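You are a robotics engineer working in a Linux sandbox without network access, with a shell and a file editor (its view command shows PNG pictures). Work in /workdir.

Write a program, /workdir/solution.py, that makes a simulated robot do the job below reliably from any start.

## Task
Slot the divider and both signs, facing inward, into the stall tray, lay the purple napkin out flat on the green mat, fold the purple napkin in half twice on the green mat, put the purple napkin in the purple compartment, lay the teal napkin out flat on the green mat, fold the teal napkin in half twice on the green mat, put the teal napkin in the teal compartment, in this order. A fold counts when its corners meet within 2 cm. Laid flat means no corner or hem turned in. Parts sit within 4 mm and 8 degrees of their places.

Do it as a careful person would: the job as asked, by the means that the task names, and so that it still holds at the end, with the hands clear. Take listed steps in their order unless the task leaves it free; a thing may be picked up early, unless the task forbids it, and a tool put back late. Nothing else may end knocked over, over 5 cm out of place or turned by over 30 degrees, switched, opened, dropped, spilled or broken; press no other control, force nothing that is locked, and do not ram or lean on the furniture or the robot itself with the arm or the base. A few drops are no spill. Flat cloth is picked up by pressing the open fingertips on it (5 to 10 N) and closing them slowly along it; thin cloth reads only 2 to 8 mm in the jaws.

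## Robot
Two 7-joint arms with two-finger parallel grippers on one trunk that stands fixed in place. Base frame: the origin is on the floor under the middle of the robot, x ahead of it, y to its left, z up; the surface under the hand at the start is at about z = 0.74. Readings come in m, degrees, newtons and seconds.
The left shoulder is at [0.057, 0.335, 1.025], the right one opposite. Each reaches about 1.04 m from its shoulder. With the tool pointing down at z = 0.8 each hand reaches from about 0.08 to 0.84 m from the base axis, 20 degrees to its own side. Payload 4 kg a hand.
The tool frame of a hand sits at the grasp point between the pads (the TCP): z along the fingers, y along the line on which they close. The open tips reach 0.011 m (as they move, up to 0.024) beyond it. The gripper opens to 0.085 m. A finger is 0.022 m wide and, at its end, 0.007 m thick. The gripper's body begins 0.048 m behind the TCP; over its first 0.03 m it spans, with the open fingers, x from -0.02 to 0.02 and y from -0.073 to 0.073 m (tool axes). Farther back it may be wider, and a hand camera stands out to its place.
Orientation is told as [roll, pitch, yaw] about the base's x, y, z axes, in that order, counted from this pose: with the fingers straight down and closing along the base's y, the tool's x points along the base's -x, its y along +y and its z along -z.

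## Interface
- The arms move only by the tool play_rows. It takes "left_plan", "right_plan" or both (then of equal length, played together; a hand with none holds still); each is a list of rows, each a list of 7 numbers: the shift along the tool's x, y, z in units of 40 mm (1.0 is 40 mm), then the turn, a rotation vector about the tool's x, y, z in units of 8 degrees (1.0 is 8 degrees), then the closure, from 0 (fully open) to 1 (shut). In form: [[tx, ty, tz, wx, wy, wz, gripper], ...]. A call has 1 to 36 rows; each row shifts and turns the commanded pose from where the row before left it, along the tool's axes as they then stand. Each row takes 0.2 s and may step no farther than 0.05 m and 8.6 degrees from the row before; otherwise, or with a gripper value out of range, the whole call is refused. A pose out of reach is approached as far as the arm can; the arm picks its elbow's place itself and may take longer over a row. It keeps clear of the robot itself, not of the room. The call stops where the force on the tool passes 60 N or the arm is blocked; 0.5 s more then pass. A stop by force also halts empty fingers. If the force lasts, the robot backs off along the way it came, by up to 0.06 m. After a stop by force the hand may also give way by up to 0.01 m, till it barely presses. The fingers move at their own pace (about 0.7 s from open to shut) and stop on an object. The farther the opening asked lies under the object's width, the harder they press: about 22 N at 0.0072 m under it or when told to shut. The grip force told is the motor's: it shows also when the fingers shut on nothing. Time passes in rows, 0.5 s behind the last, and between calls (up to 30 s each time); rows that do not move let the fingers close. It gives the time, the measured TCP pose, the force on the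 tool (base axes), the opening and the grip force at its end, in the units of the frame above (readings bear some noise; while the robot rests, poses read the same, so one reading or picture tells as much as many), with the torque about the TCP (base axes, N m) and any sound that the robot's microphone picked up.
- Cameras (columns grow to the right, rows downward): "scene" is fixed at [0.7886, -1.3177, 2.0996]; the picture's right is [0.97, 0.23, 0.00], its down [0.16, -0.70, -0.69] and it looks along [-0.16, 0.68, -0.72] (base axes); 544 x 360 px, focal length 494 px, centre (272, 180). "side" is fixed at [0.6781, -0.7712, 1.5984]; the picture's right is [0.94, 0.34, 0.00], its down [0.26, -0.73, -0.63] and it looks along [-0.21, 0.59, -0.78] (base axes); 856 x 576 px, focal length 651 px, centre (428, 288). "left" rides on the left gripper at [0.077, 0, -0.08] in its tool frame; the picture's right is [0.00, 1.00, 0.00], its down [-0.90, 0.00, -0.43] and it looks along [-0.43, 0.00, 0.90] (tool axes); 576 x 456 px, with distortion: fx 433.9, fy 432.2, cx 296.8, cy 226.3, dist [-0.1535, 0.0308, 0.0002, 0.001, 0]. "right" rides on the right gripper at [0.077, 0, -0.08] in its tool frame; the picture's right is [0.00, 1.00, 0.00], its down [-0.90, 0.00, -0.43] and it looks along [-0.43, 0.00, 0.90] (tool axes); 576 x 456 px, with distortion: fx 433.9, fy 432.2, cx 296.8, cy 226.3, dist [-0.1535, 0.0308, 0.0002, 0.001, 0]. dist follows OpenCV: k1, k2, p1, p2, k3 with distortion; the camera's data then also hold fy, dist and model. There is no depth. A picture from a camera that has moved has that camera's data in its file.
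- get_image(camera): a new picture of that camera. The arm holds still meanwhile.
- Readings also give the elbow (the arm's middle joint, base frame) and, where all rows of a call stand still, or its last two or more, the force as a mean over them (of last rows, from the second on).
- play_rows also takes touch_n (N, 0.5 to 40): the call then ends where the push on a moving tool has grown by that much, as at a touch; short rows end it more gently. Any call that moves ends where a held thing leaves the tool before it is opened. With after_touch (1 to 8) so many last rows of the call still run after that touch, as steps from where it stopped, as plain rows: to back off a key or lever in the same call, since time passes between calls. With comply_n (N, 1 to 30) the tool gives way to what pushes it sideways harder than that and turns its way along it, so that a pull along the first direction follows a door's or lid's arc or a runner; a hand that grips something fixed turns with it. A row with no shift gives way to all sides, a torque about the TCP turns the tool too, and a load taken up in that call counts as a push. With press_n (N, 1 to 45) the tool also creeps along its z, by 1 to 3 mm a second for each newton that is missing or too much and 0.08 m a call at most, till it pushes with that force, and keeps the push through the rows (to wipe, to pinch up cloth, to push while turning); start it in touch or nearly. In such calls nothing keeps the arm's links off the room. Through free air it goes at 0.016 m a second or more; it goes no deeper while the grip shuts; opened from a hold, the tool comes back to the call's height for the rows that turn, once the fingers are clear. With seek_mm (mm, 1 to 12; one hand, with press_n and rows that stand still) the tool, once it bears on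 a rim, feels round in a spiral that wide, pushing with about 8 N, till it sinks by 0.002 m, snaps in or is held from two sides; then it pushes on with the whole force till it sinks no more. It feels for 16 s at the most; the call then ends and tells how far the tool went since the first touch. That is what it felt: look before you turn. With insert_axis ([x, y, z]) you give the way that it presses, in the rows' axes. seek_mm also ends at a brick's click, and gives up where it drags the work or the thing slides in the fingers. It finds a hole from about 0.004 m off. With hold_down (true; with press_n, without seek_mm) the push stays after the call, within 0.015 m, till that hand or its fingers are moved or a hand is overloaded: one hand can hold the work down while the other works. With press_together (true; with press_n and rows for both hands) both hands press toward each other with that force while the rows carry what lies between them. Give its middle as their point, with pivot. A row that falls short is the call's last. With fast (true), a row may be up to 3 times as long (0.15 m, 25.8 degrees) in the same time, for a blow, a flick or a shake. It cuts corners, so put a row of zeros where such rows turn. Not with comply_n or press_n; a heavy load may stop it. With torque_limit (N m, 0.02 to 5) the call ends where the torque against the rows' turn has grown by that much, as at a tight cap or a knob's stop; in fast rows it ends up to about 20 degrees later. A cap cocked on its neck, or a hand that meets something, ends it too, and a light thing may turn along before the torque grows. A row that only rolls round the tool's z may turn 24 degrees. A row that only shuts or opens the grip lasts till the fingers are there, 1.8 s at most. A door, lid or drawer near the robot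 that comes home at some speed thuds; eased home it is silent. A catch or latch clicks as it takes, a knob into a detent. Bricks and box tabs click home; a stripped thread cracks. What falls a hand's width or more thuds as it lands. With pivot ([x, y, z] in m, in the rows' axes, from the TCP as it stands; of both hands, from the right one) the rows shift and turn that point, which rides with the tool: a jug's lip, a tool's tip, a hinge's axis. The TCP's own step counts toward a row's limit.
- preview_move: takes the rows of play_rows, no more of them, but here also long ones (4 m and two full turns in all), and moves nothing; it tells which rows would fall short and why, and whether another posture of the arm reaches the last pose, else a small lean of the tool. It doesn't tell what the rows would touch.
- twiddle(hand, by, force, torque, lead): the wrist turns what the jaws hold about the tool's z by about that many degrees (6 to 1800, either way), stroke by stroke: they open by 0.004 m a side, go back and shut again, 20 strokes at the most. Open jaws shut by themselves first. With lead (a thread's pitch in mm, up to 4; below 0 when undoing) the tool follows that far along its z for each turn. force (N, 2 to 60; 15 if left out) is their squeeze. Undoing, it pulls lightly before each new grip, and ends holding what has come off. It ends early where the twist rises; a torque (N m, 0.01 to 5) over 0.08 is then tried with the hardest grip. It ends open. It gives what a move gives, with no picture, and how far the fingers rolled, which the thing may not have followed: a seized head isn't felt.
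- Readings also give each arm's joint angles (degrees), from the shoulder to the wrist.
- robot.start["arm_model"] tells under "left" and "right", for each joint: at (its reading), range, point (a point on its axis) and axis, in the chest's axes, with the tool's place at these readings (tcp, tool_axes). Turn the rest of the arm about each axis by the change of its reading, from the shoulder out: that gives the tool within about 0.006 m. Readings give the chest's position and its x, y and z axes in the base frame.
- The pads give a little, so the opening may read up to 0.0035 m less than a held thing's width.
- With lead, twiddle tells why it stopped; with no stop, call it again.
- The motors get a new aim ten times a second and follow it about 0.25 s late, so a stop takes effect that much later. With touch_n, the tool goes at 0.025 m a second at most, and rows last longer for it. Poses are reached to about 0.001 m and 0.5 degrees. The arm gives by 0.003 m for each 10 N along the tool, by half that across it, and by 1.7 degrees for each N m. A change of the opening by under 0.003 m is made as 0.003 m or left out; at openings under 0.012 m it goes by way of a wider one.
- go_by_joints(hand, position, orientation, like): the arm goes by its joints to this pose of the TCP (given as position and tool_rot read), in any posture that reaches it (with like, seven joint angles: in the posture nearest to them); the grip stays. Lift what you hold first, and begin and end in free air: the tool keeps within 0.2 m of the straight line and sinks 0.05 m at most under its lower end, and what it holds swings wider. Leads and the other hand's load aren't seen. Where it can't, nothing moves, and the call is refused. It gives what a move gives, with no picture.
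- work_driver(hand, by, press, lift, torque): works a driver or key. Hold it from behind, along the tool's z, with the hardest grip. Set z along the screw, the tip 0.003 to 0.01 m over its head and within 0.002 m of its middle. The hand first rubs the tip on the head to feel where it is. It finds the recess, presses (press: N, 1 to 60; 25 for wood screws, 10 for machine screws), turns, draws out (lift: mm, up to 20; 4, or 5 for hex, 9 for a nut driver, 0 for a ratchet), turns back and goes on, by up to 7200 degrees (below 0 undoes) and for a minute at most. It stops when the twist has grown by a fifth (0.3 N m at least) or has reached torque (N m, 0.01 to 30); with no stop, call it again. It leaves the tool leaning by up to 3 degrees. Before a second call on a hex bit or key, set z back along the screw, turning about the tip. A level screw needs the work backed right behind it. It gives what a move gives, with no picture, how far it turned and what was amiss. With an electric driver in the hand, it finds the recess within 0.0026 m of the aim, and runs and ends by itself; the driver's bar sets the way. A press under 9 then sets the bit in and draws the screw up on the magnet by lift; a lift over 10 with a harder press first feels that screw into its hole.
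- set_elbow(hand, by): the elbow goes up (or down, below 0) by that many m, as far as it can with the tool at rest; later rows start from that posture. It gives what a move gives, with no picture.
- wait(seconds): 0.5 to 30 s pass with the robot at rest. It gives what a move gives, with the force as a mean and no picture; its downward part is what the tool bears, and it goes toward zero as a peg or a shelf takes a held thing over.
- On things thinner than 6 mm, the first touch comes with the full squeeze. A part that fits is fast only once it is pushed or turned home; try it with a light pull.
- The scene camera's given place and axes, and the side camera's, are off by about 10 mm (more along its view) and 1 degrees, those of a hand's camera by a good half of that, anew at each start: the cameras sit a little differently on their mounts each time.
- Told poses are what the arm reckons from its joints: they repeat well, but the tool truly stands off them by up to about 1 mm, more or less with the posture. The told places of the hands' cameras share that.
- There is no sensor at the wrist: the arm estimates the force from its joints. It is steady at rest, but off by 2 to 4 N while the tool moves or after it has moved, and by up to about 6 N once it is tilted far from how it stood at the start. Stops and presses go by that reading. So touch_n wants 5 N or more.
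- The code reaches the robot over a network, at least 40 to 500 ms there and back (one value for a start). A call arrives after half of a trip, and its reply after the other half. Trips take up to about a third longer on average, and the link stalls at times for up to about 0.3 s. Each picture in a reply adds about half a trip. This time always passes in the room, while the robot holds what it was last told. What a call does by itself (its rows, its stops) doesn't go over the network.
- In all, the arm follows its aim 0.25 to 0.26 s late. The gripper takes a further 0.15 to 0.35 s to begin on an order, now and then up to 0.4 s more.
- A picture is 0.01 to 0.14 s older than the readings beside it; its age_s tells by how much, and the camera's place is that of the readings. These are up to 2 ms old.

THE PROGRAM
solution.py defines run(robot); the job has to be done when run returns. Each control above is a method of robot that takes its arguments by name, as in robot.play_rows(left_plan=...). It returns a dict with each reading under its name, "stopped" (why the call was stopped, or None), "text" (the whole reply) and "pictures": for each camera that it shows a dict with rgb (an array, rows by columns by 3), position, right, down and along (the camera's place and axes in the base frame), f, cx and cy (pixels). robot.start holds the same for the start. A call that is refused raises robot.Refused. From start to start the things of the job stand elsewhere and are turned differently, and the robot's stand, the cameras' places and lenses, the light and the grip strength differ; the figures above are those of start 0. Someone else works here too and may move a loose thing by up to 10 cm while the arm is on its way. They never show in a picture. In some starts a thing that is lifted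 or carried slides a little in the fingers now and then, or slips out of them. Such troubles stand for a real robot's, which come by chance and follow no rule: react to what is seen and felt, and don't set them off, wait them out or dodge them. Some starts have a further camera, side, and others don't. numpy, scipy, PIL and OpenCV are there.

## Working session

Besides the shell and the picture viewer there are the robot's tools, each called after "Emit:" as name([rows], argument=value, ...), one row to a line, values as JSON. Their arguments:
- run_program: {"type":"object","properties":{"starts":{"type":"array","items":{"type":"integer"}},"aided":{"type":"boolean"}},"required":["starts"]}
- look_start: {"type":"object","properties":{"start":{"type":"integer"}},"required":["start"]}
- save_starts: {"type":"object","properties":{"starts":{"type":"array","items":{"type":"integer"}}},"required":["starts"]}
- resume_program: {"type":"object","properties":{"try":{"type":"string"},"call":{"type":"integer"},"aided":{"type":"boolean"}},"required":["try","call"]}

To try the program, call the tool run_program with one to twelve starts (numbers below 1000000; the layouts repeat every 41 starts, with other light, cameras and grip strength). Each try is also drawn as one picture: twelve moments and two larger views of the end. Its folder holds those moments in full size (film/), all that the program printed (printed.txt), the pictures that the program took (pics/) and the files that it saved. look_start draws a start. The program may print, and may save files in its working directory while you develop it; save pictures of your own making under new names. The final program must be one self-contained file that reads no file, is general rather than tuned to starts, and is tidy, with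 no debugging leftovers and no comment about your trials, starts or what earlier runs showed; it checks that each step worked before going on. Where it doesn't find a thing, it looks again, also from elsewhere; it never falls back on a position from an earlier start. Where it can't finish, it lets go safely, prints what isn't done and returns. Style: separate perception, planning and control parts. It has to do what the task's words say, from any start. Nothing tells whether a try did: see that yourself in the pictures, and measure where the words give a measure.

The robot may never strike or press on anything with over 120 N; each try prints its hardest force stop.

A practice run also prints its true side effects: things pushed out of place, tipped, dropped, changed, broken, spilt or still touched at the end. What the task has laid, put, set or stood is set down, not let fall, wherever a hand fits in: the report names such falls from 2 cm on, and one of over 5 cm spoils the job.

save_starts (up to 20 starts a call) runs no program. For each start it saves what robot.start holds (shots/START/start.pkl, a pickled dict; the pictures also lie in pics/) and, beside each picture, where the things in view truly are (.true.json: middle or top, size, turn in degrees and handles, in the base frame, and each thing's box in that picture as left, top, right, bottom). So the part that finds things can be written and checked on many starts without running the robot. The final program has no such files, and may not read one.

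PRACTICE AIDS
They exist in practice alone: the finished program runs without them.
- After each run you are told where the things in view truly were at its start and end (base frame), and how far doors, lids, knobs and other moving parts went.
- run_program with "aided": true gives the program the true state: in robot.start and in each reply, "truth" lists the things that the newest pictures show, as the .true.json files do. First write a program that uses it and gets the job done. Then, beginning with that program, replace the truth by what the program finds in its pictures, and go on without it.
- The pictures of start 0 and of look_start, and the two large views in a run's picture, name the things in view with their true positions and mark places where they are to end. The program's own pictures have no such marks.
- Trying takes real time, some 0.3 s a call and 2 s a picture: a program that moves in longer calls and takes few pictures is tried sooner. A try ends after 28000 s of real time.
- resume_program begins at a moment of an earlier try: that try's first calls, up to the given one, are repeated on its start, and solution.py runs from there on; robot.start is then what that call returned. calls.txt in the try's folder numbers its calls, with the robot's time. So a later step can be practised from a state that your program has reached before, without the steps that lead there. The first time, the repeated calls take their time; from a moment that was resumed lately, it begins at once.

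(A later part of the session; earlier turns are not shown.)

View /workdir/v/a.png

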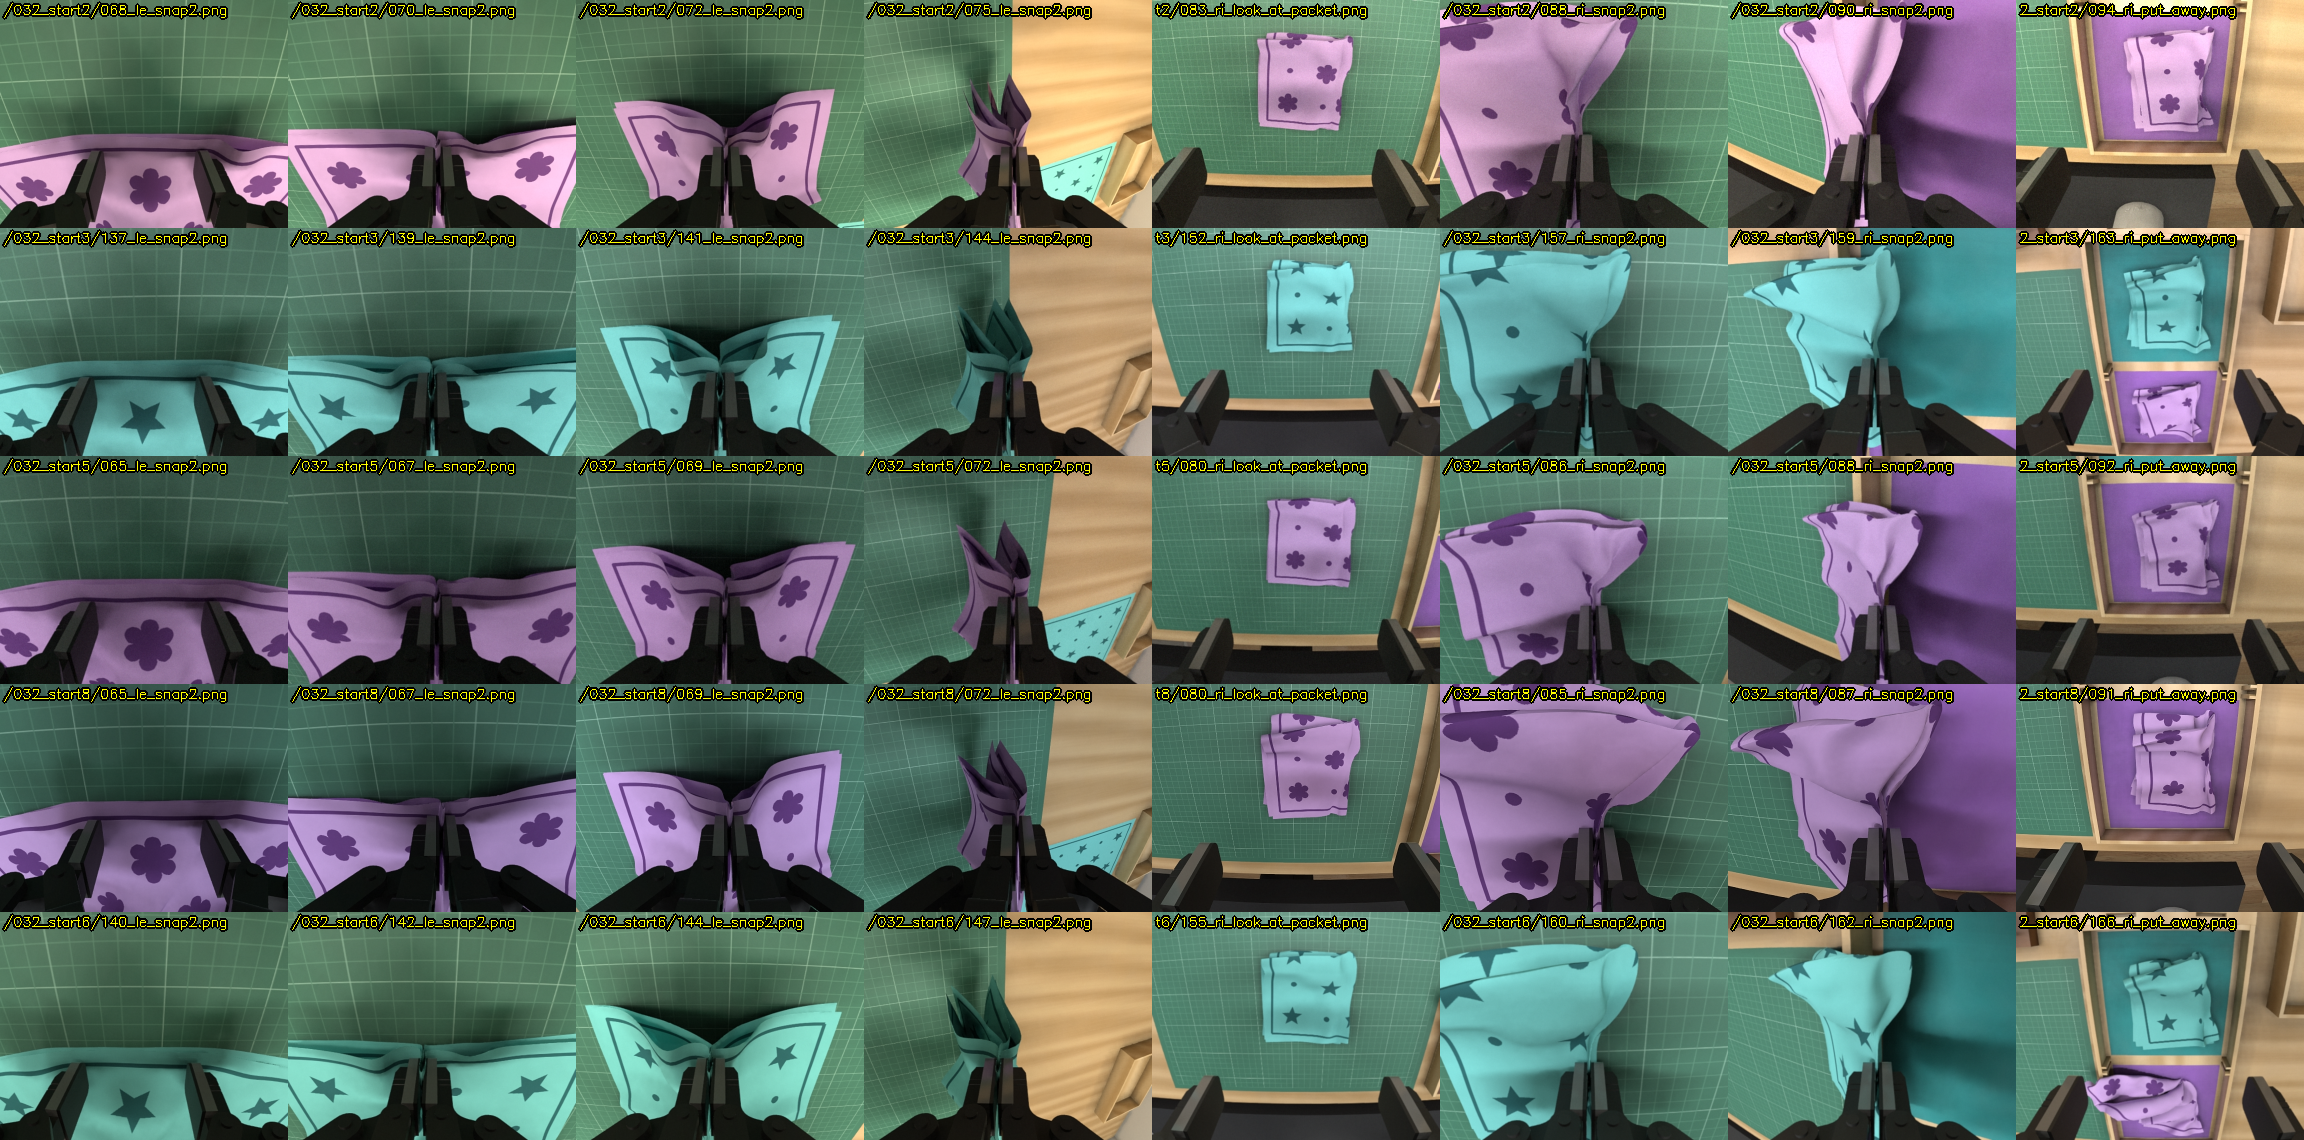

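```bash
cd /workdir && ls && wc -l src/*.py && cat build.sh
```

```text
an1.py
build.sh
cal1.py
cal2.py
cal3.py
cl.py
cl.sh
colstat.py
dl.py
dl2.py
dv.py
ex1.py
ex10.py
ex11.py
ex12.py
ex13.py
ex14.py
ex15.py
ex16.py
ex17.py
ex18.py
ex2.py
ex3.py
ex4.py
ex5.py
ex6.py
ex7.py
ex8.py
ex9.py
last.sh
lib0.py
meas1.py
mont.py
pics
r2.py
reach.py
runs
shots
show.sh
solution.py
sq.py
src
st.py
start0
summ.py
t_blk.py
t_cal.py
t_draw.py
t_face.py
t_fit.py
t_obj.py
v
v25.py
v26.py
v27.py
v28.py
v29.py
v30.py
v31.py
v32.py
var.py
vc.py
vis0.py
zm.py
  106 src/a_head.py
  478 src/b_see.py
  203 src/c_plan.py
  151 src/d_control.py
  366 src/e_job.py
   92 src/z_dev.py
 1396 total
cd /workdir; cat src/[a-e]_*.py > solution.py
[ "$1" = dev ] && cat src/z_dev.py ${2:-var.py} >> solution.py
python -m pyflakes solution.py 2>/dev/null; python -c "import solution"
```

```bash
cd /workdir && cat src/a_head.py src/c_plan.py src/d_control.py
```

```text
"""Fit out the stall tray, fold both napkins on the mat and put each in its compartment.

The file has four parts: perception (pictures to places), planning (places to tool
paths), control (tool paths to robot calls) and the job, which chains and checks them.
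Lengths are in metres and angles in degrees, in the base frame unless said otherwise.
"""
from dataclasses import dataclass, replace
from functools import partial

import cv2
import numpy as np
from scipy.ndimage import gaussian_filter1d
from scipy.optimize import least_squares
from scipy.spatial.transform import Rotation

# ======================================================================================
# Shapes of the things and of the robot
# ======================================================================================

TABLE = 0.74
MAT_SIZE = (0.36, 0.44)
MAT_GRID = 0.05
NAPKIN = 0.28

# The tray's own x runs from the purple end to the sign rail.
TRAY_SIZE = (0.406, 0.196)
TRAY_INSIDE = (-0.197, 0.179, 0.092)
TRAY_FLOOR = 0.745
TRAY_RIM = 0.774
FELT_SIZE = (0.1766, 0.168)
FELT_X = {"purple": -0.1062, "teal": 0.0888}
COMPARTMENT_X = {"purple": -0.104, "teal": 0.086}

# The block in which the parts stand at first; its own x runs from the signs to the divider.
BLOCK_SIZE = (0.076, 0.2)
BLOCK_TOP = 0.76


@dataclass(frozen=True)
class Part:
    """An upright board. Its size is thickness, length and height; places are those of its foot's middle."""
    name: str
    size: tuple
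    stand: tuple
    seat: tuple

    @property
    def corners(self):
        return np.array([[x, y, z] for x in (-0.5, 0.5) for y in (-0.5, 0.5) for z in (0, 1)]) * self.size


DIVIDER = Part("divider", (0.004, 0.183, 0.044), (0.022, 0.0, 0.745), (-0.009, 0.0, TRAY_FLOOR))
SIGNS = tuple(Part(name, (0.002, 0.072, 0.06), (-0.022, y, 0.746), (0.194, y, 0.76))
              for name, y in (("first sign", -0.048), ("second sign", 0.048)))

HANDS = ("left", "right")
SIDE = {"left": 1, "right": -1}
FINGERS_DOWN = np.diag([-1.0, 1.0, -1.0])
FULL_OPENING = 0.085
FINGER_WIDTH = 0.022
FINGER_THICKNESS = 0.007
CAMERA_PLACE = np.array([0.077, 0.0, -0.08])
CAMERA_TILT = 25.5

X, Y, Z = np.eye(3)


class Trouble(Exception):
    """A step did not work."""


def turn_about_z(degrees):
    return Rotation.from_euler("z", degrees, degrees=True).as_matrix()


def tip_reach(opening):
    """How far the fingertips reach beyond the TCP at this opening."""
    return 0.024 - 0.0125 * (opening / FULL_OPENING) ** 3


@dataclass(frozen=True)
class Place:
    """Where a thing lies on the table and how it is turned."""
    x: float
    y: float
    yaw: float = 0.0

    @property
    def axes(self):
        return turn_about_z(self.yaw)

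    def at(self, x=0.0, y=0.0, z=TABLE):
        return self.to_base(np.array([x, y, z]))

    def to_base(self, points):
        return points @ self.axes.T + [self.x, self.y, 0.0]

    def to_own(self, points):
        return (points - np.array([self.x, self.y, 0.0])) @ self.axes

    def shifted(self, x=0.0, y=0.0):
        return Place(*self.at(x, y)[:2], self.yaw)

    def distance(self, other):
        return float(np.hypot(self.x - other.x, self.y - other.y))


# ======================================================================================
# Planning
# ======================================================================================

UPRIGHT = np.zeros(3)
SHOULDERS = {hand: np.array([0.06, 0.335 * SIDE[hand], 1.025]) for hand in HANDS}
WRIST_BEHIND_TCP = 0.31
ARM_LENGTH = 0.72
TRAVEL_HEIGHT = 0.87


def tool_axes(yaw, lean):
    return Rotation.from_rotvec(np.cross(Z, lean), degrees=True).as_matrix() @ turn_about_z(yaw) @ FINGERS_DOWN


@dataclass(frozen=True)
class Pose:
    """A hand's state. The wrist leans toward `lean`, by as many degrees as that vector is long."""
    point: np.ndarray
    yaw: float
    lean: np.ndarray
    opening: float

    @staticmethod
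    def placing(in_tool, at, yaw, lean=UPRIGHT, opening=FULL_OPENING):
        """The pose that brings a point of the tool frame to a place."""
        return Pose(at - tool_axes(yaw, lean) @ in_tool, yaw, lean, opening)

    @staticmethod
    def tips_at(at, yaw, lean=UPRIGHT, opening=FULL_OPENING):
        return Pose.placing(tip_reach(opening) * Z, at, yaw, lean, opening)

    @staticmethod
    def from_axes(point, axes, opening):
        up = -axes[:, 2]
        lean = up * [1, 1, 0] / max(np.hypot(*up[:2]), 1e-9) * np.degrees(np.arccos(min(up[2], 1.0)))
        turn = axes.T @ tool_axes(0.0, lean)
        return Pose(point, float(np.degrees(np.arctan2(turn[1, 0], turn[0, 0])) % 360), lean, opening)

    @property
    def axes(self):
        return tool_axes(self.yaw, self.lean)

    @property
    def tips(self):
        return self.point + self.axes[:, 2] * tip_reach(self.opening)

    def moved(self, shift):
        return replace(self, point=self.point + shift)

    def raised_to(self, z):
        return self.moved(Z * max(0.0, z - self.point[2]))

    def opened(self, opening):
        return replace(self, opening=opening)

    def toward(self, other, share):
        return Pose(*(a + (b - a) * share for a, b in
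                      ((self.point, other.point), (self.yaw, other.yaw), (self.lean, other.lean))), other.opening)


def in_reach(hand, pose):
    return np.linalg.norm(pose.point - WRIST_BEHIND_TCP * pose.axes[:, 2] - SHOULDERS[hand]) <= ARM_LENGTH


def rest_pose(hand, mat):
    """Out of the other hand's way and of the scene camera's view."""
    y = max(mat.y, 0.05) + 0.41 if hand == "left" else min(mat.y, 0.0) - 0.5
    return Pose(np.array([0.36, y, 1.05]), 270.0 if hand == "left" else 180.0, UPRIGHT, FULL_OPENING)


def elbow_up_posture(hand, pose, outward=0.0):
    """Rough joint angles that leave the wrist free to turn either way, with the elbow swung outward by that angle."""
    offset = pose.point - SHOULDERS[hand]
    bearing = np.degrees(np.arctan2(offset[1], offset[0]))
    return [-SIDE[hand] * bearing - 0.6 * outward, 15.0 + outward, -outward, 92.0, 0.6 * outward, 73.0,
            -SIDE[hand] * (pose.yaw - 180 - bearing) - 0.5 * outward]


def view_pose(hand, target, distance, yaw, opening=FULL_OPENING):
    """Puts the target in the middle of what the fingers leave free of the picture; None if out of reach."""
    spot = CAMERA_PLACE + distance * np.array([-0.31, 0.0, 0.95])
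    homeward = (SHOULDERS[hand] - target) * [1, 1, 0]
    for angle in range(0, 33, 4):
        pose = Pose.placing(spot, target, yaw, angle * homeward / np.linalg.norm(homeward), opening)
        if in_reach(hand, pose):
            return pose
    return None


def search_spots(near):
    """Places to look down on, which together cover the table's working area; the nearest first."""
    spots = [Place(x, y) for x in (0.42, 0.68) for y in np.arange(-0.5, 0.6, 0.25)]
    return sorted(spots, key=near.distance)


# ---- The divider and the signs -------------------------------------------------------

PART_YAW = {"left": 90.0, "right": 270.0}
PART_OPENING = 0.024
GRIP_DEPTH = 0.02


@dataclass(frozen=True)
class Grip:
    """A hold on an upright part's upper edge. The wrist leans in the part's plane, toward its own y."""
    part: Part
    hand: str
    lean: float
    slid: float = 0.0

    def in_tool(self, points):
        """Where points of the part, counted from its foot, lie in the tool frame."""
        tips = (self.part.size[2] - GRIP_DEPTH + self.slid) * Z
        return tip_reach(0.0) * Z + (points - tips) @ tool_axes(PART_YAW[self.hand], self.lean * Y)

    def pose(self, place, foot, tilt=0.0, opening=0.0):
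        """The pose for the part's foot at this point of the place's frame, its +y end lowered by `tilt`."""
        return Pose.placing(self.in_tool(np.zeros(3)), place.at(*foot), place.yaw + PART_YAW[self.hand],
                            (self.lean + tilt) * place.axes[:, 1], opening)


def choose_grip(part, block, tray):
    """The most upright grip with which one hand reaches both the part's stand and its seat."""
    for angle in range(0, 45, 4):
        for hand in ("right", "left"):
            grip = Grip(part, hand, angle * SIDE[hand])
            ends = (grip.pose(block, part.stand), grip.pose(tray, part.seat))
            if all(in_reach(hand, pose.moved(0.06 * Z)) for pose in ends):
                return grip
    raise Trouble(f"no hand reaches both the {part.name} and its seat")


# ---- The napkins ---------------------------------------------------------------------

DRAG_INSET = 0.01
DRAG_LEAN = 4.0
PINCH_SPREAD = 0.118
CLOTH_RELEASE = 0.014


@dataclass(frozen=True)
class Drag:
    """Open fingertips pressed on a napkin just inside its leading hem, and where they take it."""
    start: Pose
    end: Pose


def fold_place(mat):
    """Where a napkin is laid out: on the mat, as near as may be to the middle between the shoulders."""
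    return mat.shifted(-0.01, -np.clip(mat.y, -0.05, 0.06))


def next_drag(napkin, goal):
    """The next straight pull toward the goal, first into its lane and then along it; None once there."""
    x, y, _ = goal.to_own(napkin.at())
    if abs(x) < 0.014 and abs(y) < 0.02 and abs(napkin.yaw - goal.yaw) < 4:
        return None
    if abs(x) > max(0.014, min(0.045, 0.3 * abs(y))):
        lead, yaw = -np.sign(x) * X, 180.0
        end = goal.shifted(np.sign(x) * min(0.022, 0.1 * abs(y)), y)
    else:
        lead, yaw, end = (-Y if y > 0 else Y), 270.0, goal
    poses = (Pose.tips_at(place.at(*lead[:2] * (NAPKIN / 2 - DRAG_INSET)), place.yaw + yaw, -DRAG_LEAN * place.axes @ lead)
             for place in (napkin, end))
    return Drag(*poses)


def hanging_length(opening):
    """How far half a napkin hangs below fingertips that have gathered this much of it."""
    return NAPKIN / 2 - opening / 2 + 0.006


def fold_path(pinch, offset, start, way, yaw, lean):
    """From a pinch on the middle line: lift till both halves hang, then lay them down by trailing their hems.

    `offset` is this hand's place along the crease; the ramp begins over `start` and runs along `way`.
    """
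    length = hanging_length(pinch.opening)

    def pose(along, height, angle=lean, opening=0.0):
        return Pose.tips_at(start + offset + along * way + height * Z, yaw, angle * way, opening)

    lift = [pinch.opened(0.0).moved(Z * (TABLE + length + 0.046 - pinch.point[2]))]
    over = [pose(0.0, length + 0.022)] * 3
    ramp = [pose(0.0, length + 0.008), pose(0.13, length - 0.04), pose(0.24, 0.008)]
    leave = [pose(0.24, 0.008, opening=CLOTH_RELEASE), pose(0.265, 0.012, opening=CLOTH_RELEASE)]
    rise = [pose(0.27, 0.04, lean / 2, CLOTH_RELEASE), pose(0.265, 0.13, 0.0, CLOTH_RELEASE)]
    return lift, over, ramp, leave, rise


def stow_path(pinch, tray, colour):
    """From a pinch by the second crease: lift, come in over the compartment's near wall and lay the packet down."""
    def pose(y, height, opening=0.0):
        return Pose.tips_at(tray.at(COMPARTMENT_X[colour] - 0.002, y, TABLE + height), tray.yaw + 180,
                            -25 * tray.axes[:, 1], opening)

    lift = [pinch.opened(0.0).moved(Z * (TABLE + 0.174 - pinch.point[2]))]
    over = [pose(0.14, 0.13)]
    ramp = [pose(0.07, 0.115), pose(0.02, 0.06), pose(-0.031, 0.04), pose(-0.046, 0.014)]
    down = pose(-0.046, 0.014, CLOTH_RELEASE)
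    return lift, over, ramp, [down, down.moved(-0.045 * down.axes[:, 2])]

# ======================================================================================
# Control
# ======================================================================================

ROWS_PER_CALL = 36
SHIFT_UNIT = 0.04
TURN_UNIT = 8.0
BUMP_FORCE = 25.0
EMPTY_WIDTH = 0.0012
LEAST_YAW = {"left": -30.0, "right": 30.0}


class Dropped(Trouble):
    """What a hand carried is no longer between its fingers."""


class Arms:
    """Moves the hands through poses and keeps the latest readings."""

    def __init__(self, robot):
        self.robot, self.readings = robot, robot.start
        self.openings = {hand: min(self.width(hand), FULL_OPENING) for hand in HANDS}

    def pose(self, hand):
        axes = Rotation.from_euler("xyz", self.readings[f"{hand}_tool_rot"], degrees=True).as_matrix() @ FINGERS_DOWN
        pose = Pose.from_axes(np.array(self.readings[f"{hand}_position"]), axes, self.openings[hand])
        return replace(pose, yaw=(pose.yaw - LEAST_YAW[hand]) % 360 + LEAST_YAW[hand])

    def width(self, hand):
        return self.readings[f"{hand}_grip_width"]

    def force(self, hand):
        return float(np.linalg.norm(self.readings[f"{hand}_wrist_force"]))

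    def holds(self, hand):
        return self.openings[hand] == 0.0 and self.width(hand) > EMPTY_WIDTH

    def reset_posture(self, hand, pose, outward=0.0):
        like = elbow_up_posture(hand, pose, outward)
        for _ in range(2):
            self.readings = self.robot.go_by_joints(
                hand=hand, position=pose.point.tolist(), orientation=[0.0, 0.0, (pose.yaw + 180) % 360 - 180],
                like=[float(angle) for angle in like])
            if np.abs(np.array(self.readings[f"{hand}_joint angles"]) - like).max() < 45:
                return

    def move(self, paths, step=0.04, **options):
        """Take hands through their lists of poses, in step with each other. Tells whether a touch ended it."""
        hands = list(paths)
        steps = self._in_steps(paths, step)
        for _ in range(len(steps) + 3):
            self._play(hands, steps[:ROWS_PER_CALL], options)
            played = min(len(steps), ROWS_PER_CALL)
            if self.readings["stopped"]:
                if "touch_n" in options or "seek_mm" in options:
                    return True
                if max(map(self.force, hands)) > BUMP_FORCE + options.get("press_n", 0):
                    raise Trouble("a hand has run into something")
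                played = self._nearest_step(hands, steps[:played]) + 1
            steps = steps[played:]
            if not steps:
                break
        for hand in hands:
            miss = self.pose(hand).point - paths[hand][-1].point
            if np.linalg.norm(miss[:2] if "press_n" in options else miss) > 0.015:
                raise Trouble(f"the {hand} hand does not get to where it is sent")
        return False

    def go(self, hand, *poses, **options):
        return self.move({hand: list(poses)}, **options)

    def travel(self, targets, height=TRAVEL_HEIGHT):
        """Go to poses by way of a height at which the fingers clear all that stands on the table."""
        paths = {}
        for hand, pose in targets.items():
            paths[hand] = [self.pose(hand).raised_to(height), pose.raised_to(height), pose]
        self.move(paths)

    def stay(self, hands, rows=1, opening=None, **options):
        paths = {hand: [self.pose(hand).opened(self.openings[hand] if opening is None else opening)] * rows
                 for hand in hands}
        return self.move(paths, **options)

    def shift(self, hands, shift, **options):
        return self.move({hand: [self.pose(hand).moved(shift)] for hand in hands}, **options)

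    def press_on_table(self, poses, force):
        """From a little above, set the fingertips down at these poses and press."""
        self.move({hand: [pose.moved(height * Z) for height in (0.03, 0.018, 0.008, 0.004)] for hand, pose in poses.items()})
        self.stay(poses, 5, press_n=force)

    def pinch(self, hands, force, pace):
        """Shut the pressed fingertips along the cloth, by `pace` in each row."""
        openings = list(np.arange(self.openings[hands[0]] - pace, 0.003, -pace)) + [0.0] * 4
        self.move({hand: [self.pose(hand)] * 2 + [self.pose(hand).opened(w) for w in openings] for hand in hands},
                  press_n=force)

    def drag(self, hand, end, force):
        """Slide the pressed fingertips over the table to this pose."""
        here = self.pose(hand)
        self.go(hand, *[here] * 3, end.moved(Z * (here.point[2] - end.point[2])), step=0.012, press_n=force)

    def _in_steps(self, paths, step):
        steps, before = [], [self.pose(hand) for hand in paths]
        for poses in zip(*paths.values()):
            count = max(max(np.linalg.norm(b.point - a.point) / step,
                            (abs(b.yaw - a.yaw) + np.linalg.norm(b.lean - a.lean)) / TURN_UNIT)
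                        for a, b in zip(before, poses))
            count = max(1, int(np.ceil(count)))
            steps += [[a.toward(b, (i + 1) / count) for a, b in zip(before, poses)] for i in range(count)]
            before = poses
        return steps

    def _play(self, hands, steps, options):
        plans = {}
        for hand, poses in zip(hands, zip(*steps)):
            before, rows = self.pose(hand), []
            for pose in poses:
                shift = before.axes.T @ (pose.point - before.point) / SHIFT_UNIT
                turn = Rotation.from_matrix(before.axes.T @ pose.axes).as_rotvec(degrees=True) / TURN_UNIT
                rows.append([float(v) for v in (*shift, *turn, 1 - pose.opening / FULL_OPENING)])
                before = pose
            plans[f"{hand}_plan"] = rows
            self.openings[hand] = before.opening
        self.readings = self.robot.play_rows(**plans, **options)

    def _nearest_step(self, hands, steps):
        """Where in its steps a call was cut short."""
        gaps = [sum(np.linalg.norm(pose.point - self.pose(hand).point) + abs(pose.opening - self.width(hand))
                    + np.linalg.norm(pose.axes - self.pose(hand).axes) * 0.1
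                    for hand, pose in zip(hands, poses)) for poses in steps]
        return int(np.argmin(gaps))


class Cameras:
    """Takes pictures and applies what has been learnt about each camera."""

    def __init__(self, robot):
        self.robot = robot
        self.fixed = [name for name in ("scene", "side") if name in robot.start["pictures"]]
        self.mounts, self.casts, self.loads = {}, {}, {}

    def picture(self, name):
        data = self.robot.get_image(camera=name)["pictures"][name]
        picture = Picture(data, self.mounts.get(name, np.zeros(6)), self.casts.get(name, np.zeros(3)))
        if name in HANDS:
            picture.hide_fingers()
        if name in self.loads:
            picture.hide(picture.from_tool(self.loads[name]))
        return picture
```

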